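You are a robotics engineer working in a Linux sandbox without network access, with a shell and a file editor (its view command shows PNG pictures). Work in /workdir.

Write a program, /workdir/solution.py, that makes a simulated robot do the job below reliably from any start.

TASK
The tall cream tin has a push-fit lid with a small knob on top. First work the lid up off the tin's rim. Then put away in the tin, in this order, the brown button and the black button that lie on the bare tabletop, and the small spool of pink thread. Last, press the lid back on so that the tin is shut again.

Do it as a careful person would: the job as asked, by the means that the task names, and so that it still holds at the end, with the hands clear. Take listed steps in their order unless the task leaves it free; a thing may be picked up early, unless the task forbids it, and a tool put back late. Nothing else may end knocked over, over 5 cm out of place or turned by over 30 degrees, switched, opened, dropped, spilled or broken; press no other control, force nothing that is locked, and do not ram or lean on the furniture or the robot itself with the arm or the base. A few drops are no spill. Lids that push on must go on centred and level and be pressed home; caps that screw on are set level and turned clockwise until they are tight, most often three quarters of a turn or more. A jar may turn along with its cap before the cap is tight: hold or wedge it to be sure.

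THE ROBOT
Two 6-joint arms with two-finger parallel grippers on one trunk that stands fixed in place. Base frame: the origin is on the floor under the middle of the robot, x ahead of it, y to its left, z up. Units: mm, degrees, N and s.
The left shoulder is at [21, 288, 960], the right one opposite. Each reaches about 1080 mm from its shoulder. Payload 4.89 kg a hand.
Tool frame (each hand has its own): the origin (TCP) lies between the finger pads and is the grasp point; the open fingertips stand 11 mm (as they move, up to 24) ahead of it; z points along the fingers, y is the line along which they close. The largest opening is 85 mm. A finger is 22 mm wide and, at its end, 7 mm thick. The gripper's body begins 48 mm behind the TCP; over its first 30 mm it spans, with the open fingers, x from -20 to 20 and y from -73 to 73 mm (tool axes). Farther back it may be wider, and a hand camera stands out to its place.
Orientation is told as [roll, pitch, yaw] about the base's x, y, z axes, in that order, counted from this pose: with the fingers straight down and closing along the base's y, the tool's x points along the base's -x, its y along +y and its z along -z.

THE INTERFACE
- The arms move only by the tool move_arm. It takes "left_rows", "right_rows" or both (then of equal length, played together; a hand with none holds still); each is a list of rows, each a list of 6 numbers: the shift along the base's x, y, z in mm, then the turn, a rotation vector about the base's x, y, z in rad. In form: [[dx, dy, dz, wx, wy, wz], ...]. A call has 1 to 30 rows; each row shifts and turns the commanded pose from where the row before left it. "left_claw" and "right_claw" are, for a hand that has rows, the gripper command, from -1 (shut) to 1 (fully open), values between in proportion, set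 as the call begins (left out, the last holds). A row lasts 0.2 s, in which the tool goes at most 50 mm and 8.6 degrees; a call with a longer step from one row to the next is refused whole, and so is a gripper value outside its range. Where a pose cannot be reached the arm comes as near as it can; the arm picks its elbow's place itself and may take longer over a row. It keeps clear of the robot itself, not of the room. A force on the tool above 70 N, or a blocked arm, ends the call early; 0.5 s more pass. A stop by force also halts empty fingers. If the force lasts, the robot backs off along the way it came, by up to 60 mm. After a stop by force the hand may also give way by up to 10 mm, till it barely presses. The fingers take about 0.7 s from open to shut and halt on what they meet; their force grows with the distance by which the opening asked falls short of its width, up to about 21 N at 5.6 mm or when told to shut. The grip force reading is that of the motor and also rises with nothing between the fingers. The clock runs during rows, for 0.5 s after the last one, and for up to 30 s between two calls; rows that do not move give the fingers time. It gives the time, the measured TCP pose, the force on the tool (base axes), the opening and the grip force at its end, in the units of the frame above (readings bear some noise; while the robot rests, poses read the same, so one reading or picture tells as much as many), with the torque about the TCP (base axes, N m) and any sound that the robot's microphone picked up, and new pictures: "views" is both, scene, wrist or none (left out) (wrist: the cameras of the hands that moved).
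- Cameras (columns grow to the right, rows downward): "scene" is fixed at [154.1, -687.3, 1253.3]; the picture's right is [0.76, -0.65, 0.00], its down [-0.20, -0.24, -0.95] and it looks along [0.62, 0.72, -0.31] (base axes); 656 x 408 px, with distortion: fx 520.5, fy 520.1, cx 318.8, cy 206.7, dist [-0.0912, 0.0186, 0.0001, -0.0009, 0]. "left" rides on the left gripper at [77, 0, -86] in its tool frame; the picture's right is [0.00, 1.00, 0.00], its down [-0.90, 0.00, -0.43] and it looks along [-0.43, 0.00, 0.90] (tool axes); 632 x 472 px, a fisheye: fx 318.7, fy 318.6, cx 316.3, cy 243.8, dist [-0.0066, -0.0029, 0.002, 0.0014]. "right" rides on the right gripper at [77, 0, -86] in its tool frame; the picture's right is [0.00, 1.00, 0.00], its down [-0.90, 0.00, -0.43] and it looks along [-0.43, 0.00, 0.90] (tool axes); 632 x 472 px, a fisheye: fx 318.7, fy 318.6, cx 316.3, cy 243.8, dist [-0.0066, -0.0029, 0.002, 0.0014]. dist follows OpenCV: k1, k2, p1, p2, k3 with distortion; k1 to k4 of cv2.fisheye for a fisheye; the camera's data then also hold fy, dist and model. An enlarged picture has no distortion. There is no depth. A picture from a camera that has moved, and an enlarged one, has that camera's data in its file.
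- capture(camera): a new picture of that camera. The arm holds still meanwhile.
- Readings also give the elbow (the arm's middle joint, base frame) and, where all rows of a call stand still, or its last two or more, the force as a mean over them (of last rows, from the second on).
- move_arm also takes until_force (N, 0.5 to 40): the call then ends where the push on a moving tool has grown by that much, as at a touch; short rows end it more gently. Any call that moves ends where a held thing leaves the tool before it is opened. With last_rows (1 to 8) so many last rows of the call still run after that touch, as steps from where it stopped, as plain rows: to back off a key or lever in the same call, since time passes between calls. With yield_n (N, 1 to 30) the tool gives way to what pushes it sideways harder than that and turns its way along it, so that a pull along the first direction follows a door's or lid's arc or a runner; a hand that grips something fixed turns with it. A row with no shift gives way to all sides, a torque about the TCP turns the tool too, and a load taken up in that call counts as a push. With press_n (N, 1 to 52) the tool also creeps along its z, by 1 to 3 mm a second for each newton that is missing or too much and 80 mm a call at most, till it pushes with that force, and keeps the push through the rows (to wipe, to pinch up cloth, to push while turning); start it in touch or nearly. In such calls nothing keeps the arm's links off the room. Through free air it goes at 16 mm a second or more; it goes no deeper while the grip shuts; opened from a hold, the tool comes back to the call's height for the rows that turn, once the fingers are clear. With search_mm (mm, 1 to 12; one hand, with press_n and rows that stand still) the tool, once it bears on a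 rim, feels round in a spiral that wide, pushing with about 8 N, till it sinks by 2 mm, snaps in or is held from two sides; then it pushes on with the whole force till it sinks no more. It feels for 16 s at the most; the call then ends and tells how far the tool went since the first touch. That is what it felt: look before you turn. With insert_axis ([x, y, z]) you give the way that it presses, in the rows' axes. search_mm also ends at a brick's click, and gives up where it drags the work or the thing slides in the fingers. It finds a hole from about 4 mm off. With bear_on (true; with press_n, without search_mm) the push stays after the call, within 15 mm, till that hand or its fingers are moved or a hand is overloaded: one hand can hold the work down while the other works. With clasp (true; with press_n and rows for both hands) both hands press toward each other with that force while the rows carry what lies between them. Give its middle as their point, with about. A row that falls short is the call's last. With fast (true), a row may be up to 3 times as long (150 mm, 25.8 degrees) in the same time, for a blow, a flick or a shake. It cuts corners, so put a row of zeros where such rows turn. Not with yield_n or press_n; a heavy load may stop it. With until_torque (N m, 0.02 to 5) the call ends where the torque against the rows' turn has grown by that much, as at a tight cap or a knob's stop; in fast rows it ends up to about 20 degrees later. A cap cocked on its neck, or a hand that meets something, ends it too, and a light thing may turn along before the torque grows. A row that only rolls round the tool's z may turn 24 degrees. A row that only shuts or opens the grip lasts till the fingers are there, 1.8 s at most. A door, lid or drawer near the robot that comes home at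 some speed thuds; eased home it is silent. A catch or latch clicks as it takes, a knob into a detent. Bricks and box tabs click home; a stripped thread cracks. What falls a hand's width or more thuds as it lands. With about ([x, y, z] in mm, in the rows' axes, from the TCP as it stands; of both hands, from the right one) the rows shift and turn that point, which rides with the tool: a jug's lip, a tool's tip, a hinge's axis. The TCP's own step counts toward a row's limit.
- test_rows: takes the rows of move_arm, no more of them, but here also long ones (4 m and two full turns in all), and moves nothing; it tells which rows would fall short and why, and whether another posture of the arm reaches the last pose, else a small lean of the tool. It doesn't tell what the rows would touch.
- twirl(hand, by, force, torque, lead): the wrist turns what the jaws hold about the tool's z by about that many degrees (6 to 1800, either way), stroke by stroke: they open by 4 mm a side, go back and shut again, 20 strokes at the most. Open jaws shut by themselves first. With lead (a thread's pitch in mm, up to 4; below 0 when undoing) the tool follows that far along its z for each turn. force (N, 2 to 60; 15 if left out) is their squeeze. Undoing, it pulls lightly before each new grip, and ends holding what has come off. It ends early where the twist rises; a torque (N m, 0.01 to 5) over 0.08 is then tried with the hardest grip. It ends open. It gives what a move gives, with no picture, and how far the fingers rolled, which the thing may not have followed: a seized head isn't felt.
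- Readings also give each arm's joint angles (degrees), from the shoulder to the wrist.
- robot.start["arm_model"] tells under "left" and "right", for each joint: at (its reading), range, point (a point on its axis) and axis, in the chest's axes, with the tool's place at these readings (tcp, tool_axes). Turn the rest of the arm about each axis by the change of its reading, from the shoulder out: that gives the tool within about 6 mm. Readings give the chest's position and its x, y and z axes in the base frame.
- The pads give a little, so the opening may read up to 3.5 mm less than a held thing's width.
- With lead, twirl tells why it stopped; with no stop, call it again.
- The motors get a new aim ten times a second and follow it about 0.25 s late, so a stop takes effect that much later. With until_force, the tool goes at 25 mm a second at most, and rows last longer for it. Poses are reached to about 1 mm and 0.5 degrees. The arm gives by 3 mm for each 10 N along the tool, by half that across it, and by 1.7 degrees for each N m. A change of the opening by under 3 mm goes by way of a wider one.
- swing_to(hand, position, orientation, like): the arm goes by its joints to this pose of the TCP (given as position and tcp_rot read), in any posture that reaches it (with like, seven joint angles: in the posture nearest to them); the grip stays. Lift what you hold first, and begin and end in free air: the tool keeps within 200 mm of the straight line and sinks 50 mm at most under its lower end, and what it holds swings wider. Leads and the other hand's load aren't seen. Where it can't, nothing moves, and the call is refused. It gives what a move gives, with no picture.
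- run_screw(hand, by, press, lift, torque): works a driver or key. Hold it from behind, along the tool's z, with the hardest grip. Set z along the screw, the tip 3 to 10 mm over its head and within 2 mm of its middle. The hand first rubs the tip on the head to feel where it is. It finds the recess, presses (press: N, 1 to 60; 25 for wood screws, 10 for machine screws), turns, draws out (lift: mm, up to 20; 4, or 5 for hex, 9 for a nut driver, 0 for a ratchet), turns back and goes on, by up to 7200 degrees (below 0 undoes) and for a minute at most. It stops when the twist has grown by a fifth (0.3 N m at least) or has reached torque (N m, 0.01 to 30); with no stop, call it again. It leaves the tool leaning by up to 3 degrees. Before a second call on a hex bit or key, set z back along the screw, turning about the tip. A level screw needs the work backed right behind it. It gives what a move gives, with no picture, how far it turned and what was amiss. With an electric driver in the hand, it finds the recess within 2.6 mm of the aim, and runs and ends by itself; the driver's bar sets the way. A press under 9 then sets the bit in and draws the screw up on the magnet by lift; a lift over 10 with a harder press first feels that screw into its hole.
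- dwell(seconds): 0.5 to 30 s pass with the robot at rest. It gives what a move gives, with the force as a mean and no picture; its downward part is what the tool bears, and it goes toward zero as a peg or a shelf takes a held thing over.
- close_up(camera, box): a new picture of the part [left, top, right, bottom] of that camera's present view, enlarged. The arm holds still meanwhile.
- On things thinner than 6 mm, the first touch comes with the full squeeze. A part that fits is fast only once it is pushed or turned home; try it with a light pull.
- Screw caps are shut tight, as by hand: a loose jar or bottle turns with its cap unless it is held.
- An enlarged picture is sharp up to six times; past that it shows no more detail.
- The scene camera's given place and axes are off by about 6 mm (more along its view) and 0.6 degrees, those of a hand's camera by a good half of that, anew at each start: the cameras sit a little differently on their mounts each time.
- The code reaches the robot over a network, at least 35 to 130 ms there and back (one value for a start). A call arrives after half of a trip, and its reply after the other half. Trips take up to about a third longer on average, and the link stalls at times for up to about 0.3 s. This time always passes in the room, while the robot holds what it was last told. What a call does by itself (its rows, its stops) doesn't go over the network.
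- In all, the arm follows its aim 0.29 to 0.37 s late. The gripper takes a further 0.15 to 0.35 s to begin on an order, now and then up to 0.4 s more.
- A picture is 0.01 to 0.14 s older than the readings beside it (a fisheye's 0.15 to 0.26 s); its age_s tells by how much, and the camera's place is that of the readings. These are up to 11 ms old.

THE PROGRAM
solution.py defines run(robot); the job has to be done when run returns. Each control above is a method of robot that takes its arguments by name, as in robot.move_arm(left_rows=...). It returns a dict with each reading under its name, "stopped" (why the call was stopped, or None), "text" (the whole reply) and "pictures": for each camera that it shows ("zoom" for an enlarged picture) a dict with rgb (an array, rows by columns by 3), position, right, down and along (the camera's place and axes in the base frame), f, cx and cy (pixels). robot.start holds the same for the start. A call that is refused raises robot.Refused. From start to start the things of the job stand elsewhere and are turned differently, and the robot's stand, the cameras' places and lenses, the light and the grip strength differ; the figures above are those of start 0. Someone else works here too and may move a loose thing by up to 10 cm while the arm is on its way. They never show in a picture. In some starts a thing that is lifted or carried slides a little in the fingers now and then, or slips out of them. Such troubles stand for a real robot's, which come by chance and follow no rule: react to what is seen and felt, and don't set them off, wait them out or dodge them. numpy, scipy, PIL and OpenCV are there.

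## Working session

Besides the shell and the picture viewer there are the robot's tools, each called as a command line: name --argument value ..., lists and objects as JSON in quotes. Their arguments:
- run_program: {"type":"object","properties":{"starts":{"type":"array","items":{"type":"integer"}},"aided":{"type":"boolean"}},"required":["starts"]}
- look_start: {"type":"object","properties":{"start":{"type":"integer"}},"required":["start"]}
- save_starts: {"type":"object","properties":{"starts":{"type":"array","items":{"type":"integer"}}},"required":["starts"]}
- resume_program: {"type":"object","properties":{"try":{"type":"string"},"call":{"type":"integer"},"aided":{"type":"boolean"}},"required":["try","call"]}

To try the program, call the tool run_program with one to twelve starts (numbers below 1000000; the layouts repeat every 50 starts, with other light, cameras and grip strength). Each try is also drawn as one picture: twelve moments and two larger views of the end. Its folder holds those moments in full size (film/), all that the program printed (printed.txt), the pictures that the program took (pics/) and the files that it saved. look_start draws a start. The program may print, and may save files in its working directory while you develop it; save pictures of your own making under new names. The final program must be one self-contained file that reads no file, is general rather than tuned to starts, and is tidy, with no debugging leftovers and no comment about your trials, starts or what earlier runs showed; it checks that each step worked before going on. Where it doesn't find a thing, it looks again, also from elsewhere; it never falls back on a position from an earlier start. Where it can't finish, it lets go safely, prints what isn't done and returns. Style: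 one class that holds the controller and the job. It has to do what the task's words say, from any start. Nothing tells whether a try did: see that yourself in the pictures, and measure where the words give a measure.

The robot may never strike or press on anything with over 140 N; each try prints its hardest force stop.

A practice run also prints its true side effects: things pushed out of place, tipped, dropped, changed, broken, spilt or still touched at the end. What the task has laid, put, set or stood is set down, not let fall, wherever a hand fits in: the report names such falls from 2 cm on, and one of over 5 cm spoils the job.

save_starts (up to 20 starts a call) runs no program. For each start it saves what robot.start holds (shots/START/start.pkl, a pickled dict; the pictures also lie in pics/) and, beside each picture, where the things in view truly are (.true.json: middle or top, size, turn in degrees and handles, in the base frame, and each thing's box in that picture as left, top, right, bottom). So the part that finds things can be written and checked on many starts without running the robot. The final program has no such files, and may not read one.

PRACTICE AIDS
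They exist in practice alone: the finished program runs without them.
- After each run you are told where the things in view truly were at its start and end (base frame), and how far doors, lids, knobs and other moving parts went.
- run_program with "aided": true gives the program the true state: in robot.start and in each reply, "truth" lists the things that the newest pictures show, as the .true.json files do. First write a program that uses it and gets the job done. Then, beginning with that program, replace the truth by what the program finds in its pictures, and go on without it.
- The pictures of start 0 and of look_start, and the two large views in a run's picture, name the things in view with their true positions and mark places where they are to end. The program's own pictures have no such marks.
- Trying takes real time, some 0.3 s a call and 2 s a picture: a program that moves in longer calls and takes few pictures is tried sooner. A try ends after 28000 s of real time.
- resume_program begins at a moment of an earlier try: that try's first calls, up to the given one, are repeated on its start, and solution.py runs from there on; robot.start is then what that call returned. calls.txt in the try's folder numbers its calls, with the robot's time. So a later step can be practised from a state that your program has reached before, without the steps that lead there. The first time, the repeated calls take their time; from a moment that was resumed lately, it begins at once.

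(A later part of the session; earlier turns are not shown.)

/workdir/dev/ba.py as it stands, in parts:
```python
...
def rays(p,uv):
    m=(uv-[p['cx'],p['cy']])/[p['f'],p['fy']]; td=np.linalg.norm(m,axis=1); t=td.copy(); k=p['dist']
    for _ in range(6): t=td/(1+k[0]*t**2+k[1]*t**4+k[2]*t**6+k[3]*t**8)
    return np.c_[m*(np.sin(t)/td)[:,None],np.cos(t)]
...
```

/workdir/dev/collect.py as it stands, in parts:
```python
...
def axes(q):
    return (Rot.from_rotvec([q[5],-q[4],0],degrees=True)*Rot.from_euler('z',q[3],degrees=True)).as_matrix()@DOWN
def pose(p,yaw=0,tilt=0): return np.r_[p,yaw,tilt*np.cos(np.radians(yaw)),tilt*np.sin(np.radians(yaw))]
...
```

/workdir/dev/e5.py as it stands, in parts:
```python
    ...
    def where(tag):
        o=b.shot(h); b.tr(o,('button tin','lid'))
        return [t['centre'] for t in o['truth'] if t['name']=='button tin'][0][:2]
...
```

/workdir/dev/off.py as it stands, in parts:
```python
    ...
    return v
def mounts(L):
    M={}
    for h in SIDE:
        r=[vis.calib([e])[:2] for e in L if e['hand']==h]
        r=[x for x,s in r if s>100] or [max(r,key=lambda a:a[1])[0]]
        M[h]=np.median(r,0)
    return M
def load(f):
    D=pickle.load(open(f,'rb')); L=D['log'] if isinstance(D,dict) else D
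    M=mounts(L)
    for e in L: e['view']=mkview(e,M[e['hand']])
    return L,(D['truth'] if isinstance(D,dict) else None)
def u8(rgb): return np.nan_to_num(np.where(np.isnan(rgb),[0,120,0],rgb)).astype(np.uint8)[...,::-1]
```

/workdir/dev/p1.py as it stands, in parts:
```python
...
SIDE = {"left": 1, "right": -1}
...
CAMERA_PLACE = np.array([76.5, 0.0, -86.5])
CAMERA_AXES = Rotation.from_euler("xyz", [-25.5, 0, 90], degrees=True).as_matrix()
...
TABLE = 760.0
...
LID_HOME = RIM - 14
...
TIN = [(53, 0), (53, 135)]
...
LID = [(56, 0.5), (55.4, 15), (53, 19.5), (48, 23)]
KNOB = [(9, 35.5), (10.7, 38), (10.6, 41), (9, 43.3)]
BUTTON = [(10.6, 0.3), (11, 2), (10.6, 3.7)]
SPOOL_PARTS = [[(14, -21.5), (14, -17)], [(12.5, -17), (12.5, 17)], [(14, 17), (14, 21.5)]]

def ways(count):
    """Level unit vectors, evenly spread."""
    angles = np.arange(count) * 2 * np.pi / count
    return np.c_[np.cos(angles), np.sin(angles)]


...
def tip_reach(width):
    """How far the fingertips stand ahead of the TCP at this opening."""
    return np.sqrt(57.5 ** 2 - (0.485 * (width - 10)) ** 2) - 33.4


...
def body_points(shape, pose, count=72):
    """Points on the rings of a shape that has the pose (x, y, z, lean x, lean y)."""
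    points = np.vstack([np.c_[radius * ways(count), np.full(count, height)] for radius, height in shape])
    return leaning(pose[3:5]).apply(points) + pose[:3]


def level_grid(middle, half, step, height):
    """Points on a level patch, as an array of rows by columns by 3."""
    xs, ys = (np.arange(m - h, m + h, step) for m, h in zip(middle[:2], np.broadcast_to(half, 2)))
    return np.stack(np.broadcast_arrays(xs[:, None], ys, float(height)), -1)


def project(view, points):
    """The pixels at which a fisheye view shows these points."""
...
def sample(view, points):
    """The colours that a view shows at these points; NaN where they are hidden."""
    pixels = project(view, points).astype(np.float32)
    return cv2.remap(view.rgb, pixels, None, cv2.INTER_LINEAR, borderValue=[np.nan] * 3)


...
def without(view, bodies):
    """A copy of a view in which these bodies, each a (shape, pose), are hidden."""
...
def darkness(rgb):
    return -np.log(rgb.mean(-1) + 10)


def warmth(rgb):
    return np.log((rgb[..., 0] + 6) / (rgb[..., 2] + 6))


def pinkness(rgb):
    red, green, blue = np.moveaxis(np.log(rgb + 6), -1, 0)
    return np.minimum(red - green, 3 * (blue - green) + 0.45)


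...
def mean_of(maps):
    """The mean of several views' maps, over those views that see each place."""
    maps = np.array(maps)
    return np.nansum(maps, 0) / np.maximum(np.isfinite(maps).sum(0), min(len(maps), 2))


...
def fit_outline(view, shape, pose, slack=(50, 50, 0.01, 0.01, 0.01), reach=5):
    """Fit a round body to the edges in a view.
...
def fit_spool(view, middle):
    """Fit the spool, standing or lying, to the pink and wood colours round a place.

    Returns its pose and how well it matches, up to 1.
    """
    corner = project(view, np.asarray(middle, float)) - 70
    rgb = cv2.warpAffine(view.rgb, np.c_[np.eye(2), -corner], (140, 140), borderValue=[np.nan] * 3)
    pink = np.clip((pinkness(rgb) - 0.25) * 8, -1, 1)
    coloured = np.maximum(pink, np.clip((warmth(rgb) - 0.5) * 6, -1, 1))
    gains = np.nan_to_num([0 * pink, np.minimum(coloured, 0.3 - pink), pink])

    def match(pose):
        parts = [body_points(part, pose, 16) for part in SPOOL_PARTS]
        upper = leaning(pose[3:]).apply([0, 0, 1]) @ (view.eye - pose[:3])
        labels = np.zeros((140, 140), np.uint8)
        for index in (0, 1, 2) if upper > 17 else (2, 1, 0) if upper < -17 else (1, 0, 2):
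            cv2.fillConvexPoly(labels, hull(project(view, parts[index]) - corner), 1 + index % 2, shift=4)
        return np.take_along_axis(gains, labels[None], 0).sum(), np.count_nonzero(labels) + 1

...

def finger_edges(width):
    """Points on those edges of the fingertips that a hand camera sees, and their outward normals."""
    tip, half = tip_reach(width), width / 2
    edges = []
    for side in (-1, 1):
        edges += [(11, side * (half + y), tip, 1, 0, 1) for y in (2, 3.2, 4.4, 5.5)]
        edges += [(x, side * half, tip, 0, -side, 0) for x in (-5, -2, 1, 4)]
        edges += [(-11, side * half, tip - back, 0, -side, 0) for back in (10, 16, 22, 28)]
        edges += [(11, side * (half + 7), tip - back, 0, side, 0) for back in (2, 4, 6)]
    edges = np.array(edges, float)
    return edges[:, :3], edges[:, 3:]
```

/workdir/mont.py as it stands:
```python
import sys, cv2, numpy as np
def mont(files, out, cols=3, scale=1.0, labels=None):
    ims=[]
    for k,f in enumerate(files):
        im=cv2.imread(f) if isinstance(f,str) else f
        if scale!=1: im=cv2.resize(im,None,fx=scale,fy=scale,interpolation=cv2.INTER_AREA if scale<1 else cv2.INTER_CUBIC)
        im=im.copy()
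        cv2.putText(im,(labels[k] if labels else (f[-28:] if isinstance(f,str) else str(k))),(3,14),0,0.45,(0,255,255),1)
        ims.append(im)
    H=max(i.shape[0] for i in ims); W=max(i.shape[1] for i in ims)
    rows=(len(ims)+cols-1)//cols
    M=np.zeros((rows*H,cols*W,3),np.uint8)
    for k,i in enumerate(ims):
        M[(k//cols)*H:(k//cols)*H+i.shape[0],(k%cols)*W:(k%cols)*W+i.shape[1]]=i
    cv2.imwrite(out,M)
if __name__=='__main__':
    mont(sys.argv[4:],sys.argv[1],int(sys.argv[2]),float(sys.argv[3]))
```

```bash
cd /workdir && cat > dev/t4.py <<'E'
from off import *
out=[]
for f in sorted(glob.glob('runs/010_*/log.pkl')):
    L,T=load(f); M=mounts(L); tin=np.array(T[0]['centre'],float)
    for h in SIDE:
        obs=[]
        for e in L:
            if e['hand']!=h: continue
            v=e['view']; v2=without(v,[(TIN,np.r_[tin[:2],TABLE,0,0]),(LID+KNOB,np.r_[tin[:2],LID_HOME,0,0])])
            for shape,c,z0,zm,vv in [(BUTTON,T[1]['centre'],TABLE,2,v2),(BUTTON,T[2]['centre'],TABLE,2,v2),(KNOB,tin,LID_HOME,39.5,v)]:
                c=np.array([c[0],c[1],z0+zm]); d=c-v.eye
                if np.isnan(sample(vv,c[None,None])).any() or np.linalg.norm(d[:2])>-d[2]*1.1: continue
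                p,q=fit_outline(vv,shape,np.r_[c[:2],z0,0,0],reach=7)
                if q>.55 and np.linalg.norm(p[:2]-c[:2])<8: obs.append((v,c,project(v,np.r_[p[:2],c[2]]),np.linalg.norm(d)))
        def mk(v,x): return SimpleNamespace(**{**vars(v),'eye':v.tcp+v.R@(CAMERA_PLACE+x[:3]),'axes':v.R@CAMERA_AXES@Rotation.from_rotvec(x[3:],degrees=True).as_matrix()})
        def r(x): return np.r_[np.concatenate([(project(mk(v,x),c)-u)/np.hypot(.3,.5*318/d) for v,c,u,d in obs]),x[:3]/6,x[3:]/.5]
        if len(obs)<5: continue
        s=least_squares(r,np.zeros(6),loss='soft_l1'); sd=np.sqrt(np.diag(np.linalg.inv(s.jac.T@s.jac)))
        # where the fingertip-based camera puts a point at the fingertips
        P=np.array([0,0,20.]); A=CAMERA_AXES@Rotation.from_rotvec(s.x[3:],degrees=True).as_matrix()
        A2=CAMERA_AXES@Rotation.from_rotvec([0,0,M[h][3]],degrees=True).as_matrix()
        P2=A2@(A.T@(P-CAMERA_PLACE-s.x[:3]))+CAMERA_PLACE+M[h][:3]
        print(f[9:15],h[0],len(obs),s.x,sd,'rms',np.sqrt(np.mean(s.fun**2)).round(2),'tips',M[h],'err',P2-P); out.append(np.r_[P2-P,s.x[3:],s.x[5]-M[h][3]])
print(np.mean(out,0),np.std(out,0))
E
python3 dev/t4.py; cat runs/004_start0/pics/000_right.json | head -c 900
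```

```text
start1 l 17 [-2.33  0.63  1.18  0.3   0.44  0.08] [0.57 0.5  0.41 0.11 0.08 0.06] rms 0.61 tips [-0.4   1.38  3.85  0.06] err [ 1.39 -0.21  2.28]
start1 r 7 [-0.79  0.55 -3.58 -0.25 -0.25  0.14] [0.82 0.78 0.58 0.15 0.13 0.09] rms 0.4 tips [-0.5   0.33 -0.51 -0.02] err [0.76 0.41 3.39]
start3 l 12 [-1.41 -1.33 -4.27 -0.06  0.07  0.2 ] [0.73 0.51 0.52 0.11 0.08 0.07] rms 0.66 tips [-0.04 -1.13 -2.35  0.11] err [1.48 0.07 2.01]
start3 r 6 [-2.74  0.6   7.34 -0.29  0.09 -0.26] [1.89 1.14 1.66 0.3  0.23 0.19] rms 0.84 tips [-1.61  1.28  9.62 -0.23] err [1.63 0.48 2.65]
start4 l 19 [ 0.77  1.42 -6.22  0.09 -0.02  0.35] [0.69 0.7  0.53 0.12 0.15 0.08] rms 0.53 tips [ 2.65  0.56 -4.35  0.06] err [ 1.69 -0.69  1.73]
start4 r 7 [ 2.8   1.23 -5.97  0.11  0.04  0.32] [0.83 0.84 0.96 0.12 0.16 0.1 ] rms 0.59 tips [ 4.73  1.27 -3.36 -0.  ] err [1.7  0.07 2.44]
start6 l 12 [-0.02  2.44  0.91 -0.06  0.03  0.33] [1.27 0.92 0.68 0.21 0.12 0.08] rms 0.84 tips [0.5  1.17 3.57 0.2 ] err [ 0.63 -1.27  2.73]
start7 l 8 [-2.98  4.36 -0.5   0.02  0.11  0.13] [0.83 0.79 0.83 0.13 0.13 0.08] rms 0.46 tips [-1.81  4.86  2.15 -0.04] err [1.12 0.31 2.61]
start7 r 14 [ 3.62  0.8  -5.99  0.24  0.17  0.11] [0.73 0.65 0.61 0.12 0.11 0.08] rms 0.7 tips [ 6.43  0.78 -4.61  0.33] err [ 2.35 -0.52  1.05]
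start8 l 9 [-1.87  0.04  2.03 -0.29  0.01  0.05] [0.95 0.95 0.72 0.14 0.13 0.08] rms 0.57 tips [-1.77 -0.73  3.5   0.08] err [ 0.62 -0.8   1.84]
start8 r 16 [ 2.12 -0.31  2.17 -0.01  0.46  0.54] [0.73 0.78 0.53 0.12 0.12 0.07] rms 0.94 tips [2.16 0.43 5.51 0.58] err [ 0.06 -0.31  3.36]
[ 1.22 -0.22  2.37 -0.02  0.1   0.18  0.08] [0.62 0.53 0.66 0.19 0.19 0.2  0.15]
{"position": [490.7, -354.8, 1210.3], "right": [0.0005, 1.0, -0.0004], "down": [0.9027, -0.0003, 0.4303], "along": [0.4303, -0.0005, -0.9027], "f": 318.7, "cx": 316.3, "cy": 243.8, "fy": 318.6, "dist": [-0.0066, -0.0029, 0.002, 0.0014], "model": "fisheye", "age_s": 0.192}
```

```bash
cd /workdir && cat > dev/t5.py <<'E'
from off import *
L,T=load('runs/010_start4/log.pkl')
x=np.array([0.77,1.42,-6.22,0.09,-0.02,0.35]); ims=[]
for e in [L[1],L[10]]:
    v=e['view']; print(e['tag'],e['hand'])
    v.eye=CAMERA_PLACE+x[:3]; v.axes=CAMERA_AXES@Rotation.from_rotvec(x[3:],degrees=True).as_matrix()
    w=e['read']['left_width']; t=tip_reach(w)
    for s in(-1,1):
        c=project(v,np.array([0,s*(w/2+3),t-8.])).astype(int)-[40,45]
        im=(255*(v.raw[c[1]:c[1]+90,c[0]:c[0]+80,::-1]/255.)**.55).astype(np.uint8); im=cv2.resize(im,None,fx=7,fy=7,interpolation=cv2.INTER_CUBIC)
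        B=np.array([[a,s*(w/2+b),t-d] for a in(-11,11) for b in(0,7) for d in(0,37)],float)
        U=((project(v,B)-c+.5)*7).astype(int)
        for i in range(8):
            for j in range(i):
                if bin(i^j).count('1')==1: cv2.line(im,tuple(U[i]),tuple(U[j]),(0,0,255),1)
        ims.append(im)
mont(ims,'view/a.jpg',2,1)
E
python3 dev/t5.py
```

```text
s1 left
button860 left
```

View /workdir/view/a.jpg

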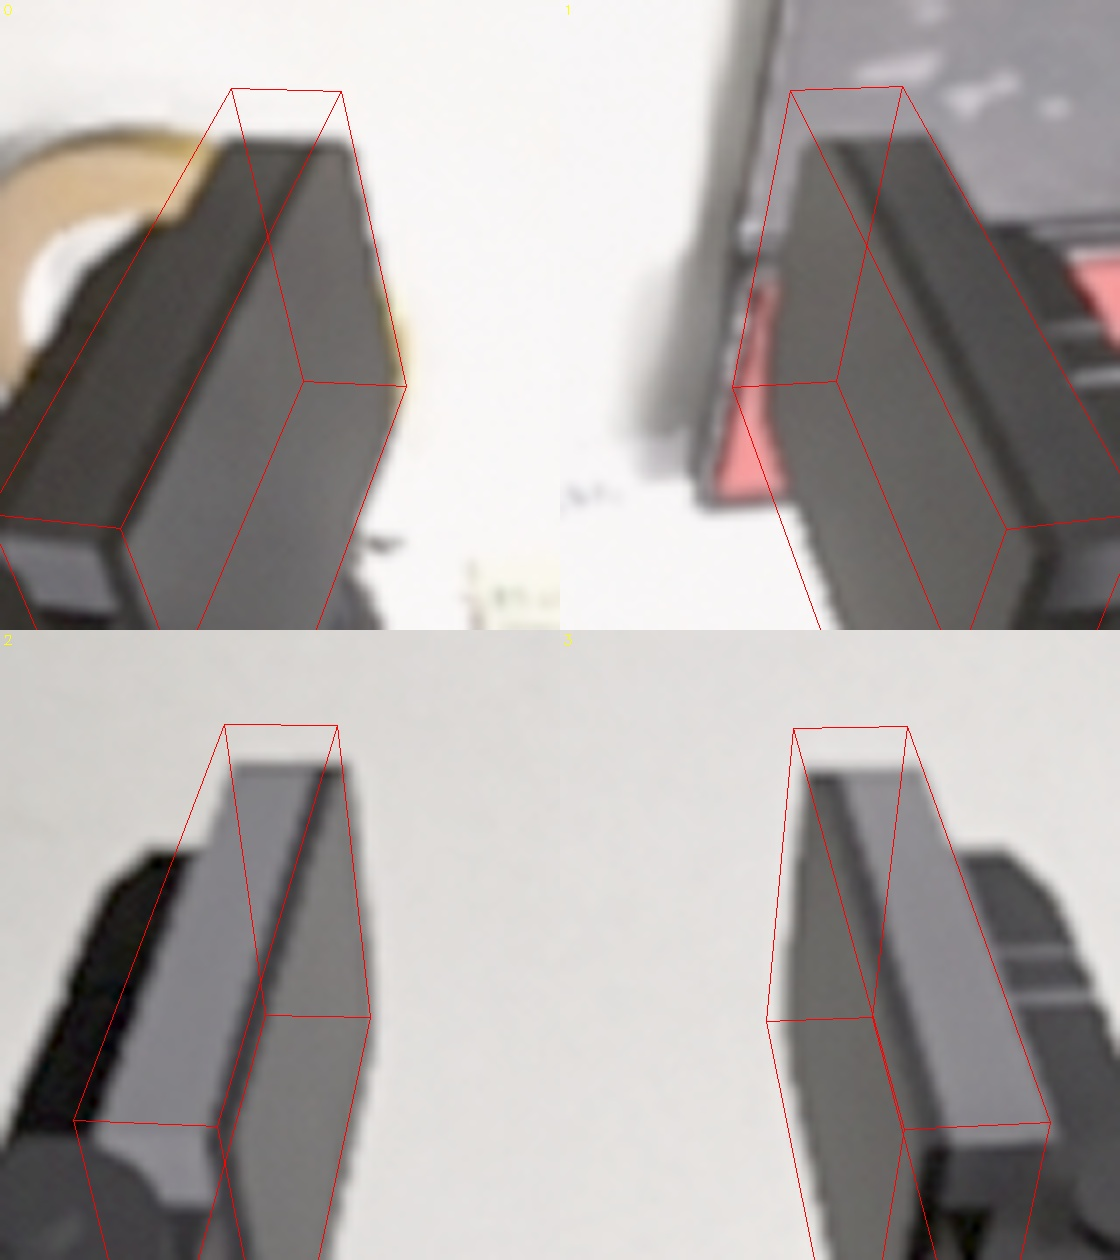

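```bash
cd /workdir && python3 - <<'E'
s=open('dev/p1.py').read()
s=s[:s.index('def finger_edges')]+'''def finger_edges(width):
    """Points on those edges of the fingertips that a hand camera sees, and their outward normals."""
    tip, half = tip_reach(width) - 2.8, width / 2
    edges = []
    for side in (-1, 1):
        edges += [(11, side * (half + y), tip, 1, 0, 1) for y in (2, 3.2, 4.4, 5.5)]
        edges += [(x, side * half, tip, 0, -side, 0) for x in (-5, -2, 1, 4)]
        edges += [(-11, side * half, tip - back, 0, -side, 0) for back in (8, 13, 18, 23)]
        edges += [(11, side * (half + 7), tip - back, 0, side, 0) for back in (2, 4, 6)]
    edges = np.array(edges, float)
    return edges[:, :3], edges[:, 3:]
'''
open('dev/p1.py','w').write(s)
E
cat > dev/t6.py <<'E'
from off import *
def fe(w,g):
    tip=tip_reach(w)-g[0]-g[1]*(w-45)/40; half=w/2+g[2]+g[6]*(w-45)/40; E=[]
    for side in (-1,1):
        E += [(11, side * (half + y), tip, 1, 0, 1) for y in (2, 3.2, 4.4, 5.5)]
        E += [(x, side * half, tip, 0, -side, 0) for x in (-5, -2, 1, 4)]
        E += [(-11, side * (half+g[3]), tip - back, 0, -side, 0) for back in (8, 13, 18, 23)]
        E += [(11, side * (half + 7+g[4]), tip - back, 0, side, 0) for back in (2, 4, 6)]
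    E=np.array(E,float); return E[:,:3],E[:,3:]
def tv(v,x): return SimpleNamespace(**{**vars(v),'eye':CAMERA_PLACE+x[:3],'axes':CAMERA_AXES@Rotation.from_rotvec(x[3:],degrees=True).as_matrix()})
def mk(v,x): t=tv(v,x); t.eye=v.tcp+v.R@t.eye; t.axes=v.R@t.axes; return t
sets=[]
for f in sorted(glob.glob('runs/010_*/log.pkl')):
    L,T=load(f); M=mounts(L); tin=np.array(T[0]['centre'],float)
    for h in SIDE:
        obs=[]; fo=[]
        for e in L:
            if e['hand']!=h: continue
            v=e['view']; v2=without(v,[(TIN,np.r_[tin[:2],TABLE,0,0]),(LID+KNOB,np.r_[tin[:2],LID_HOME,0,0])])
            for shape,c,z0,zm,vv in [(BUTTON,T[1]['centre'],TABLE,2,v2),(BUTTON,T[2]['centre'],TABLE,2,v2),(KNOB,tin,LID_HOME,39.5,v)]:
                c=np.array([c[0],c[1],z0+zm]); d=c-v.eye
                if np.isnan(sample(vv,c[None,None])).any() or np.linalg.norm(d[:2])>-d[2]*1.1: continue
                p,q=fit_outline(vv,shape,np.r_[c[:2],z0,0,0],reach=7)
                if q>.55 and np.linalg.norm(p[:2]-c[:2])<8: obs.append((v,c,project(v,np.r_[p[:2],c[2]]),np.linalg.norm(d)))
            w=e['read'][h+'_width']; t=tv(v,np.r_[M[h][:3],0,0,M[h][3]]); P,N=fe(w,np.zeros(7))
            u=project(t,P); n=project(t,P+.1*N)-u; n/=np.linalg.norm(n,axis=1)[:,None]
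            s=np.arange(-3.5,3.51,.25); pr=vis.sample(v.raw.mean(-1).astype(np.float32),u[:,None]+s[None,:,None]*n[:,None])
            d=np.maximum(np.diff(pr,axis=1),0)**2; off=(d*(s[1:]-.125)).sum(1)/(d.sum(1)+1e-6); ok=pr[:,-1]-pr[:,0]>70
            fo.append((v,w,u+off[:,None]*n,n,ok))
        sets.append((f[9:15]+h[0],obs,fo))
def rf(x,fo,g):
    out=[]
    for v,w,o,n,ok in fo:
        P,N=fe(w,g); t=tv(v,x); u=project(t,P)
        # true normal of the edge in the picture
        D=np.array([[0,1,0]]*4+[[1,0,0]]*4+[[0,0,1]]*7,float); D=np.r_[D,D]; tg=project(t,P+.1*D)-u; tg/=np.linalg.norm(tg,axis=1)[:,None]
        out.append(((u-o)[:,0]*tg[:,1]-(u-o)[:,1]*tg[:,0])[ok])
    return np.concatenate(out)
def ro(x,obs): return np.concatenate([(project(mk(v,x),c)-u)/np.hypot(.3,.5*318/d) for v,c,u,d in obs]) if obs else np.zeros(0)
def r(z):
    g=z[:7]; return np.concatenate([np.r_[ro(x,obs),rf(x,fo,g)/.6,x[:3]/6,x[3:]/.4] for x,(n,obs,fo) in zip(z[7:].reshape(-1,6),sets)]+[g[5:6]])
s=least_squares(r,np.r_[2.8,np.zeros(6+6*len(sets))],loss='soft_l1',max_nfev=25)
g=s.x[:7]; print('g',g)
for x,(n,obs,fo) in zip(s.x[7:].reshape(-1,6),sets):
    y=least_squares(lambda y:rf(np.r_[y[:3],0,0,y[3]],fo,g),np.zeros(4),loss='soft_l1').x; y=np.r_[y[:3],0,0,y[3]]
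    a,b=tv(fo[0][0],x),tv(fo[0][0],y)
    err=lambda P: b.axes@(a.axes.T@(P-a.eye))+b.eye-P
    print(n,x,np.sqrt(np.mean(ro(x,obs)**2)).round(2),np.sqrt(np.mean(rf(x,fo,g)**2)).round(2),'tips only',err(np.array([0,0,20.])),err(np.array([0,0,90.])))
E
python3 dev/t6.py
```

```text
g [ 3.9   0.08 -0.66  0.97  0.39 -0.   -0.12]
start1l [-1.25  0.37  0.86  0.12  0.48  0.09] 0.75 0.47 tips only [-0.01 -0.01 -0.03] [-0.15 -0.5  -0.04]
start1r [-0.41  1.01 -3.64 -0.31 -0.3   0.08] 0.48 0.43 tips only [ 0.12 -0.02 -0.04] [ 0.49  0.26 -0.04]
start3l [-0.76 -1.27 -4.35 -0.14  0.08  0.17] 0.78 0.41 tips only [ 0.04 -0.   -0.01] [ 0.22 -0.08 -0.01]
start3r [-1.74  0.94  7.21 -0.44  0.02 -0.25] 0.96 0.43 tips only [ 0.15 -0.02 -0.06] [ 0.69 -0.05 -0.06]
start4l [ 1.7  -0.1  -6.59 -0.01  0.3   0.22] 0.73 0.47 tips only [-0.01 -0.03  0.01] [-0.01 -0.38  0.01]
start4r [ 4.14  0.99 -6.12 -0.12  0.05  0.12] 1.41 0.7 tips only [ 0.11 -0.06 -0.05] [ 0.25 -0.2  -0.05]
start6l [-0.21  0.67  0.97 -0.02  0.24  0.32] 1.15 0.71 tips only [-0.01 -0.04 -0.  ] [ 0.02 -0.31 -0.  ]
start6r [ 0.25  0.31 -3.34 -0.27  0.04 -0.41] 1.86 0.57 tips only [ 0.1  -0.05 -0.06] [ 0.43 -0.13 -0.06]
start7l [-2.42  4.59 -0.81 -0.02  0.08  0.02] 0.68 0.46 tips only [ 0.02 -0.02 -0.04] [ 0.05 -0.13 -0.04]
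start7r [ 5.52  0.32 -6.91 -0.04  0.19  0.14] 1.1 0.64 tips only [ 0.04 -0.01 -0.04] [ 0.09 -0.2  -0.04]
start8l [-2.19 -1.4   1.01 -0.22  0.21  0.13] 0.8 0.52 tips only [ 0.08 -0.   -0.05] [ 0.35 -0.21 -0.05]
start8r [ 1.2  -0.73  2.5   0.12  0.52  0.6 ] 1.02 0.43 tips only [-0.02 -0.01 -0.04] [-0.16 -0.52 -0.04]
```

```bash
cd /workdir && cat > dev/t7.py <<'E'
from off import *
ims=[]
for f in sorted(glob.glob('runs/010_*/log.pkl')):
    L,T=load(f); b=np.array(T[3]['centre'],float)
    for e in L:
        v=e['view']
        if e['tag'].startswith('thread') or (e['tag'] in('s1','s3') and e['hand']=='left'):
            c=project(v,b); im=cv2.warpAffine(v.raw,np.c_[np.eye(2)*3,120-3*c],(240,240),flags=cv2.INTER_CUBIC); ims.append(im[...,::-1])
            d=(v.eye-b)[:2]; d/=np.linalg.norm(d)
            th=sample(v,(b+np.r_[12*d,-6])[None,None])[0,0]; top=sample(v,(b+np.r_[9*d,21.5])[None,None])[0,0]
            print(f[9:15],e['tag'],'thread',th.round(),np.log((th[0]+6)/(th[1]+6)).round(2),np.log((th[2]+6)/(th[1]+6)).round(2),'top',top.round(),np.log((top[0]+6)/(top[1]+6)).round(2),np.log((top[2]+6)/(top[1]+6)).round(2))
mont(ims,'view/a.jpg',8,.85)
E
python3 dev/t7.py
```

```text
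start1 s1 thread [255. 208. 226.] 0.2 0.08 top [254. 254. 179.] 0.0 -0.34
start1 s3 thread [249. 161. 177.] 0.42 0.09 top [255. 247. 166.] 0.03 -0.38
start1 thread spool985 thread [235. 146. 158.] 0.46 0.08 top [254. 212. 131.] 0.18 -0.47
start1 thread spool860 thread [232. 135. 150.] 0.52 0.1 top [255. 218. 134.] 0.15 -0.47
start3 s1 thread [111.  67.  71.] 0.47 0.05 top [228. 186. 124.] 0.19 -0.39
start3 s3 thread [122.  70.  75.] 0.52 0.06 top [236. 192. 133.] 0.2 -0.36
start3 thread spool985 thread [136.  98.  85.] 0.31 -0.13 top [238. 199. 135.] 0.17 -0.37
start3 thread spool860 thread [123.  79.  84.] 0.42 0.06 top [215. 176. 115.] 0.19 -0.41
start4 s1 thread [91. 65. 58.] 0.31 -0.11 top [207. 166. 114.] 0.21 -0.36
start4 s3 thread [86. 51. 56.] 0.48 0.08 top [220. 180. 125.] 0.2 -0.35
start4 thread spool985 thread [150. 100. 110.] 0.39 0.09 top [237. 195. 141.] 0.19 -0.31
start4 thread spool860 thread [119.  74.  85.] 0.45 0.14 top [221. 178. 124.] 0.21 -0.35
start6 s1 thread [95. 62. 61.] 0.39 -0.03 top [200. 151.  99.] 0.27 -0.4
start6 s3 thread [76. 43. 47.] 0.5 0.07 top [193. 147.  98.] 0.26 -0.38
start6 thread spool985 thread [127.  84.  89.] 0.39 0.06 top [213. 163. 106.] 0.26 -0.42
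start6 thread spool860 thread [97. 59. 67.] 0.46 0.12 top [189. 144.  92.] 0.27 -0.42
start7 s1 thread [101.  76.  75.] 0.26 -0.01 top [242. 206. 146.] 0.15 -0.33
start7 s3 thread [nan nan nan] nan nan top [nan nan nan] nan nan
start7 thread spool985 thread [83. 49. 50.] 0.48 0.01 top [252. 240. 199.] 0.05 -0.18
start7 thread spool860 thread [69. 39. 41.] 0.52 0.06 top [238. 221. 179.] 0.07 -0.21
start8 s1 thread [236. 160. 185.] 0.38 0.14 top [255. 240. 178.] 0.06 -0.29
start8 s3 thread [109.  67.  70.] 0.46 0.04 top [227. 201. 141.] 0.12 -0.34
start8 thread spool985 thread [169. 116. 120.] 0.36 0.04 top [232. 205. 140.] 0.12 -0.37
start8 thread spool860 thread [142.  87.  99.] 0.46 0.12 top [223. 194. 128.] 0.14 -0.4
```

View /workdir/view/a.jpg

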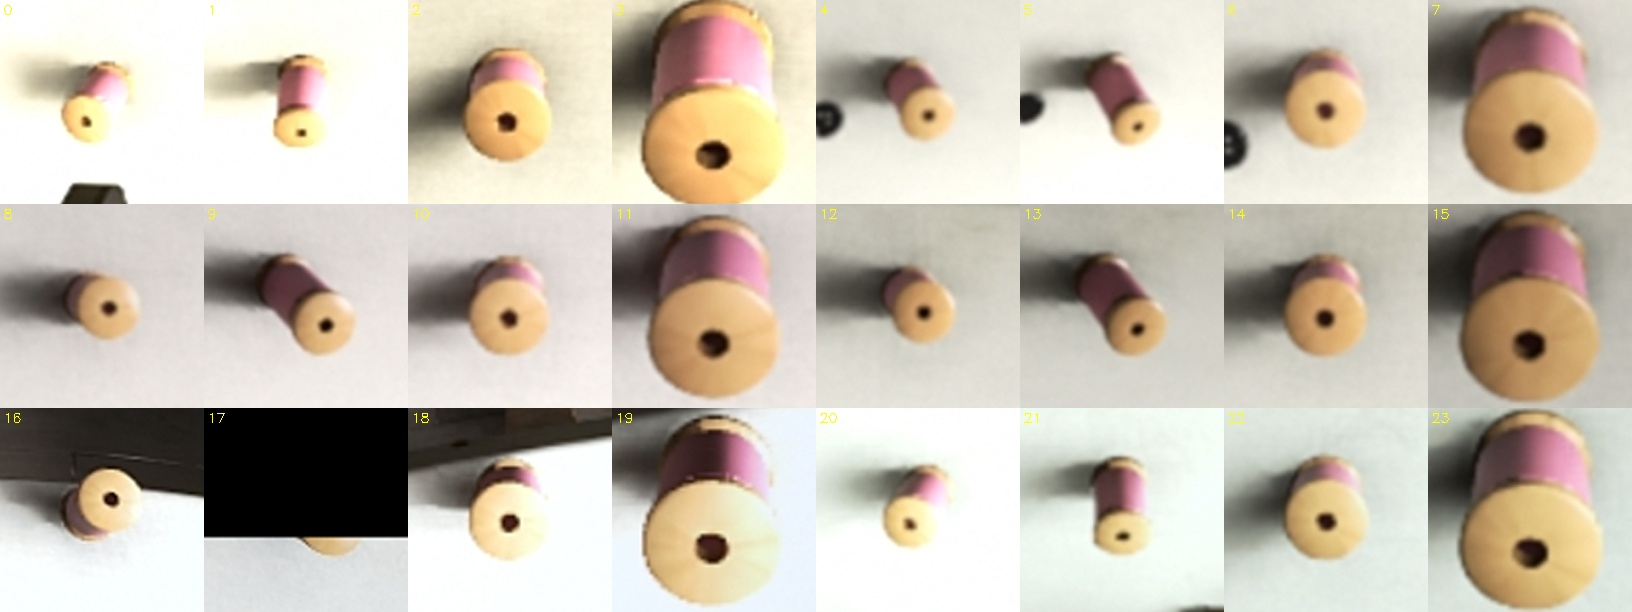

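```bash
cd /workdir && python3 - <<'E'
s=open('dev/p1.py').read()
s=s[:s.index('def finger_edges')]+'''def finger_edges(width):
    """Points on those edges of the fingertips that a hand camera sees, and the way out from each."""
    tip, half = tip_reach(width) - 3.9, width / 2
    edges = []
    for side in (-1, 1):
        edges += [(11, side * (half + y), tip, 1, 0, 1) for y in (1.3, 2.5, 3.7, 4.9)]
        edges += [(x, side * (half - 0.65), tip, 0, -side, 0) for x in (-5, -2, 1, 4)]
        edges += [(-11, side * (half + 0.3), tip - back, 0, -side, 0) for back in (8, 13, 18, 23)]
        edges += [(11, side * (half + 6.75), tip - back, 0, side, 0) for back in (2, 4, 6)]
    edges = np.array(edges, float)
    return edges[:, :3], edges[:, 3:]


def view_of(shot, mount, place=np.zeros(3), axes=np.eye(3)):
    """A shot as a view, for a camera that sits off its given place by (x, y, z, roll) on a tool at this pose."""
    picture = shot.picture
    roll = Rotation.from_euler("z", mount[3], degrees=True).as_matrix()
    return SimpleNamespace(rgb=shot.rgb, eye=place + axes @ (CAMERA_PLACE + mount[:3]), axes=axes @ CAMERA_AXES @ roll,
                           focal=np.array([picture["f"], picture["fy"]]), dist=picture["dist"],
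                           centre=np.array([picture["cx"], picture["cy"]]))


def fit_mount(shots):
    """How a hand camera sits on its mount, from the dark fingertips in its shots."""
    models = [finger_edges(shot.width) for shot in shots]
    trials = np.stack(np.meshgrid(*[np.arange(-14, 14.1)] * 3), -1).reshape(-1, 1, 3)
    contrast = 0
    for shot, (points, out) in zip(shots, models):
        view = view_of(shot, np.zeros(4))
        step = sample(view, points + 0.8 * out - trials) - sample(view, points - 0.8 * out - trials)
        contrast = contrast + np.nan_to_num(step).mean((1, 2))
    mount = np.r_[trials[np.argmax(contrast), 0], 0]
    for reach in (1.8, 1.0):
        along = np.linspace(-reach, reach, 31)
        found = []
        for shot, (points, out) in zip(shots, models):
            view = view_of(shot, mount)
            grey = sample(view, points[:, None] + along[:, None] * out[:, None]).mean(-1)
            weight = np.maximum(np.gradient(grey, axis=1), 0) ** 2 + 1e-9
            edge = project(view, points + (weight @ along / weight.sum(1))[:, None] * out)
            way = project(view, points + 0.1 * out) - project(view, points)
            clear = grey[:, -1] - grey[:, 0] > 50
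            found.append((shot, points[clear], edge[clear], (way / np.linalg.norm(way, axis=1)[:, None])[clear]))

        def misses(mount):
            return np.concatenate([((project(view_of(shot, mount), points) - edge) * way).sum(1)
                                   for shot, points, edge, way in found] + [mount / [20, 20, 20, 1]])

        mount = least_squares(misses, mount, loss="cauchy", f_scale=0.5).x
    return mount


def clutter_map(views, grid):
    """Where on a grid over the table most views show something other than bare, smooth tabletop."""
    maps = []
    for view in views:
        rgb = ndimage.gaussian_filter(sample(view, grid), (0.7, 0.7, 0), truncate=2)
        dark, warm = darkness(rgb), warmth(rgb)
        bright = dark < np.nanpercentile(np.append(dark, 0), 30) + 0.4
        rough = np.hypot(*np.gradient(dark)) + np.hypot(*np.gradient(warm))
        bare = (rough < 0.1) & (abs(warm - np.median(np.append(warm[bright], 0))) < 0.25) & (dark < -np.log(70))
        maps.append(np.where(np.isnan(rough), np.nan, bare))
    return mean_of(maps) < 0.5
'''
s=s.replace('''    pink = np.clip((pinkness(rgb) - 0.25) * 8, -1, 1)
    coloured = np.maximum(pink, np.clip((warmth(rgb) - 0.5) * 6, -1, 1))
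    gains = np.nan_to_num([0 * pink, np.minimum(coloured, 0.3 - pink), pink])
''','''    table = np.nanmedian(rgb, (0, 1))
    rgb = rgb * table.mean() / table
    pink = np.clip((pinkness(rgb) - 0.2) * 10, -1, 1)
    wood = np.clip((warmth(rgb) - 0.2) * 10, -1, 1)
    gains = np.nan_to_num([0 * pink, np.minimum(wood, 0.5 - pink), pink])
''')
s=s.replace("return np.minimum(red - green, 3 * (blue - green) + 0.45)","return np.minimum(red - green, 2 * (blue - green) + 0.4)")
s=s.replace("[(12.5, -17), (12.5, 17)]","[(13, -17), (13, 17)]")
open('dev/p1.py','w').write(s)
s=open('dev/off.py').read()
a=s.index('def mounts'); b=s.index('def load')
s=s[:a]+'''def shot_of(e): return SimpleNamespace(picture=e['pic'],rgb=e['pic']['rgb'].astype(np.float32),width=e['read'][e['hand']+'_width'])
def mounts(L): return {h:fit_mount([shot_of(e) for e in L if e['hand']==h]) for h in SIDE}
'''+s[b:]
open('dev/off.py','w').write(s)
E
cat > dev/t3.py <<'E'
from off import *
ims=[]
for f in sorted(glob.glob('runs/010_*/log.pkl')):
    L,T=load(f); print(f,mounts(L))
    S=[e['view'] for e in L if e['tag'][0]=='s']
    tin=np.array(T[0]['centre'],float)
    S2=[without(v,[(TIN,np.r_[tin[:2],TABLE,0,0]),(LID+KNOB,np.r_[tin[:2],LID_HOME,0,0])]) for v in S]
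    g=level_grid([880,0],[280,640],3,TABLE); m=clutter_map(S2,g)
    o=np.nanmedian([sample(v,g) for v in S2],0); o=u8(o).copy(); o[m]=o[m]*.6+[0,0,100]; ims.append(o)
    for e in L:
        v=e['view']
        if e['tag'].startswith('button tin'):
            p,q=fit_outline(v,LID,np.r_[tin[:2]+[2,-2],LID_HOME,0,0]); p2,q2=fit_outline(v,KNOB,np.r_[tin[:2]+[2,-2],LID_HOME,0,0])
            p3,q3=fit_outline(v,LID,np.r_[tin[:2]+[2,-2],LID_HOME,0,0],slack=(50,50,50,.01,.01))
            print('  lid',p[:2]-tin[:2],round(q,2),'knob',p2[:2]-tin[:2],round(q2,2),'zfree',p3[:3]-[*tin[:2],LID_HOME],round(q3,2))
        elif e['tag'].startswith('button'):
            b=min((np.array(t['centre'],float) for t in T[1:3]),key=lambda c:np.linalg.norm(c[:2]-v.tcp[:2]))
            p,q=fit_outline(v,BUTTON,np.r_[b[:2]+[2,-2],TABLE,0,0])
            print('  ',e['tag'],np.r_[p[:2]-b[:2],0]@v.R[:,:2],round(q,2),end='')
        elif e['tag'].startswith('thread'):
            b=np.array(T[3]['centre'],float); t0=time.time(); p,q=fit_spool(v,b+[4,-4,0]); print('\n  ',e['tag'],p-np.r_[b,0,0],round(q,2),end='')
    print()
mont(ims,'view/a.jpg',2,1.8)
E
python3 -W ignore dev/t3.py
```

```text
runs/010_start1/log.pkl {'left': array([-1.01,  1.4 ,  0.96,  0.13]), 'right': array([-0.78,  0.28, -3.99,  0.  ])}
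  lid [-0.2   0.46] 0.85 knob [-0.6  -0.04] 0.85 zfree [-0.17  0.45 -0.15] 0.89
   button985 [-0.87 -1.37] 1.0   button860 [-0.03 -0.62] 1.0   button985 [-0.07 -1.51] 0.94   button860 [ 0.04 -0.45] 0.88
   thread spool985 [ 0.24 -1.73  0.5   0.    0.  ] 0.71
   thread spool860 [ 0.45 -0.81  0.5   0.    0.  ] 0.68
runs/010_start3/log.pkl {'left': array([-0.93, -1.08, -4.66,  0.2 ]), 'right': array([-2.29,  1.02,  6.69, -0.2 ])}
  lid [-0.29  0.59] 0.65 knob [-0.04  0.32] 0.9 zfree [ 0.72  0.13 -1.01] 0.76
   button985 [1.85 0.05] 0.9   button860 [ 0.74 -0.06] 0.93   button985 [0.2  0.25] 0.93   button860 [0.98 0.06] 0.72
   thread spool985 [-1.   -0.85  0.5   0.    0.  ] 0.72
   thread spool860 [ 0.25 -0.1   0.5   0.    0.  ] 0.77
runs/010_start4/log.pkl {'left': array([ 1.82,  0.54, -6.87,  0.09]), 'right': array([ 4.18,  0.98, -6.37, -0.  ])}
  lid [ 0.33 -0.32] 0.52 knob [-0.5  -0.71] 0.81 zfree [ 0.94 -0.45 -1.43] 0.6
   button985 [ 0.24 -1.31] 0.93   button860 [ 0.36 -0.7 ] 0.83   button985 [ 0.12 -0.61] 0.94   button860 [ 0.49 -0.55] 0.78
   thread spool985 [ 0.43 -1.48  0.5   0.    0.  ] 0.69
   thread spool860 [ 0.62 -0.6   0.5   0.   -0.  ] 0.78
runs/010_start6/log.pkl {'left': array([-0.22,  1.15,  1.  ,  0.31]), 'right': array([-0.09,  0.44, -3.55, -0.36])}
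  lid [0.66 0.4 ] 0.39 knob [-1.12 -0.72] 0.89 zfree [ 1.78  0.11 -2.32] 0.49
   button985 [ 0.   -1.85] 0.75   button985 [ 0.48 -0.78] 0.9
   thread spool985 [ 0.03 -1.1   0.5   0.   -0.  ] 0.75
   thread spool860 [ 0.58 -0.49  0.5   0.   -0.  ] 0.8
runs/010_start7/log.pkl {'left': array([-2.45,  4.78, -0.85, -0.04]), 'right': array([ 5.6 ,  0.74, -7.16,  0.12])}
  lid [ 0.04 -0.59] 0.86 knob [-0.5  -0.71] 0.88 zfree [-0.2  -0.58  0.57] 0.9
   button985 [ 0.27 -1.02] 0.83   button860 [ 1.64 -2.67] 0.5   button985 [ 0.48 -0.42] 0.94   button860 [ 0.16 -0.04] 1.0
   thread spool985 [-1.28 -3.07  0.5   0.    0.  ] 0.26
   thread spool860 [ 0.4  -0.69  0.5   0.   -0.  ] 0.31
runs/010_start8/log.pkl {'left': array([-2.43, -0.95,  0.85,  0.14]), 'right': array([1.45, 0.45, 2.67, 0.7 ])}
  lid [ 1.07 -0.15] 0.95 knob [ 0.33 -0.31] 0.94 zfree [ 1.13 -0.16 -0.16] 0.95
   button985 [-0.25 -2.51] 0.72   button860 [ 0.57 -0.97] 0.57   button985 [ 0.03 -1.84] 0.74   button860 [ 0.67 -1.17] 0.56
   thread spool985 [-1.17 -0.87  0.5   0.    0.  ] 0.67
   thread spool860 [ 0.12 -0.15  0.5   0.    0.  ] 0.78
```

View /workdir/view/a.jpg

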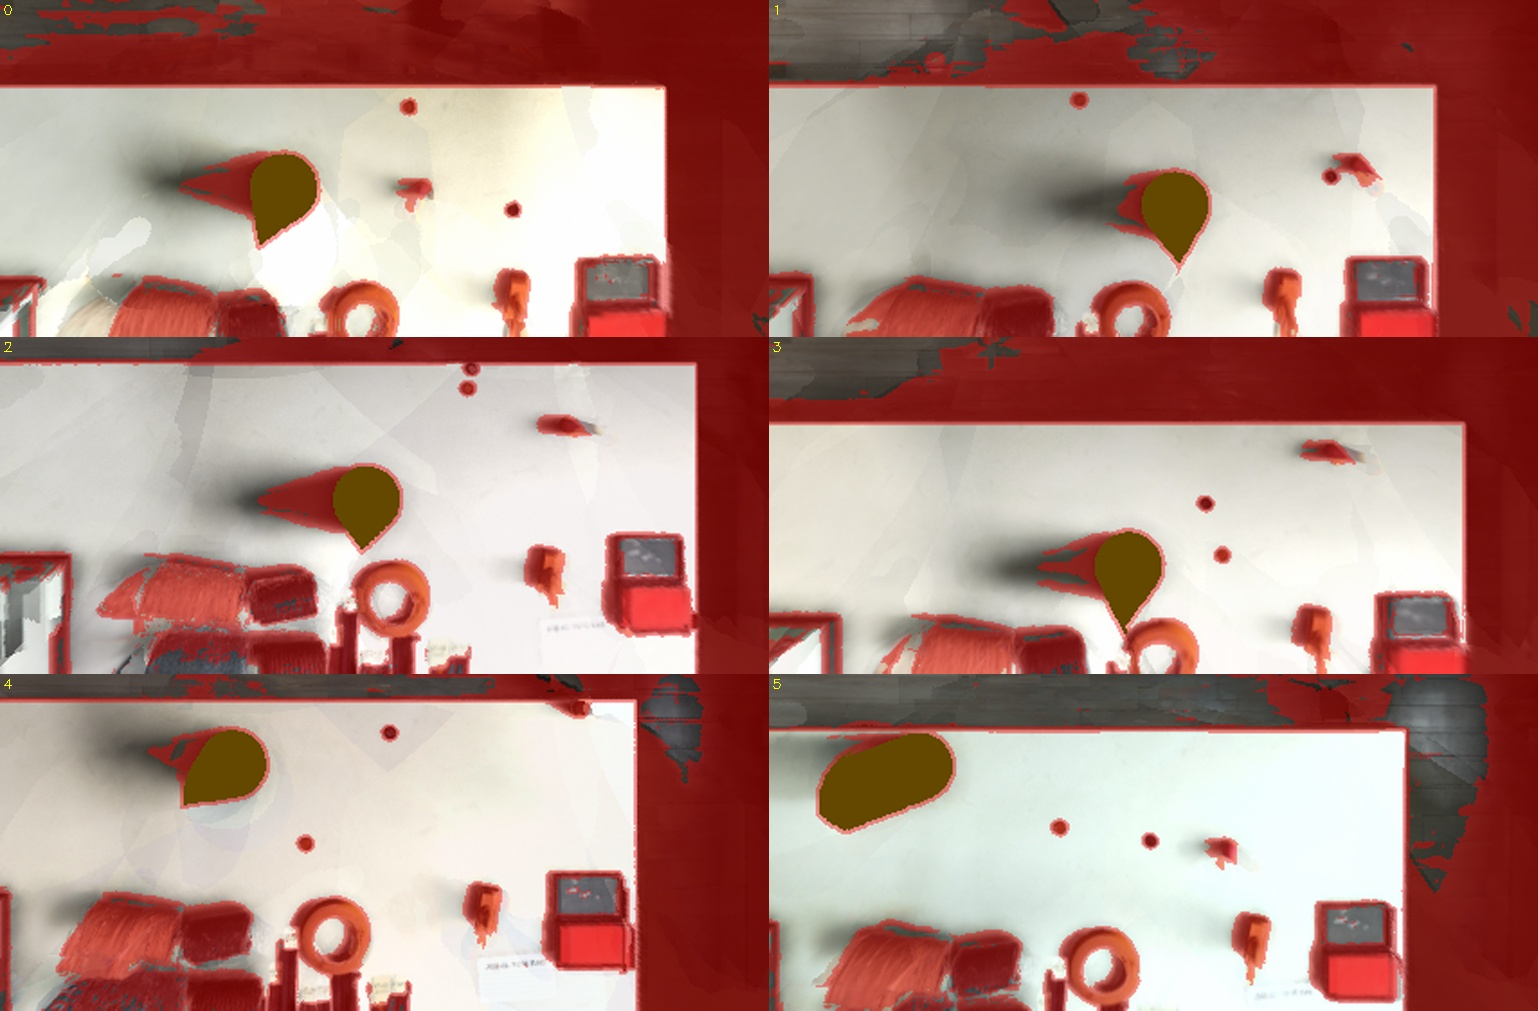

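```bash
cd /workdir && cat >> dev/off.py <<'E'
def draw(v,shape,p,half,scale,label=None):
    c=project(v,np.r_[p[:2],p[2]+shape[0][1]]); im=cv2.warpAffine(v.raw,np.c_[np.eye(2)*scale,scale*(half-c)],(int(2*half*scale),)*2,flags=cv2.INTER_CUBIC)[...,::-1].copy()
    P=body_points(shape,p); z=p[2]; rays=P-v.eye; flat=v.eye+rays*(z-v.eye[2])/rays[:,2:]; O=flat[np.argmax(flat[:,:2]@ways(72).T,0)]
    for u in (project(v,O)-c+half)*scale: cv2.circle(im,tuple(np.round(u).astype(int)),1,(0,0,255),-1)
    return im
E
cat > dev/t8.py <<'E'
from off import *
ims=[];big=[]
for f in sorted(glob.glob('runs/010_*/log.pkl')):
    L,T=load(f); tin=np.array(T[0]['centre'],float)
    for e in L:
        v=e['view']
        if e['tag'].startswith('button tin'):
            p,q=fit_outline(v,LID,np.r_[tin[:2]+[2,-2],LID_HOME,0,0]); big.append(draw(v,LID,p,130,2))
        elif e['tag'].startswith('button8'):
            b=min((np.array(t['centre'],float) for t in T[1:3]),key=lambda c:np.linalg.norm(c[:2]-v.tcp[:2]))
            p,q=fit_outline(v,BUTTON,np.r_[b[:2]+[2,-2],TABLE,0,0]); ims.append(draw(v,BUTTON,p,30,5))
mont(ims,'view/a.jpg',5,1); mont(big,'view/b.jpg',3,1)
E
python3 -W ignore dev/t8.py
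```

```text
(no output)
```

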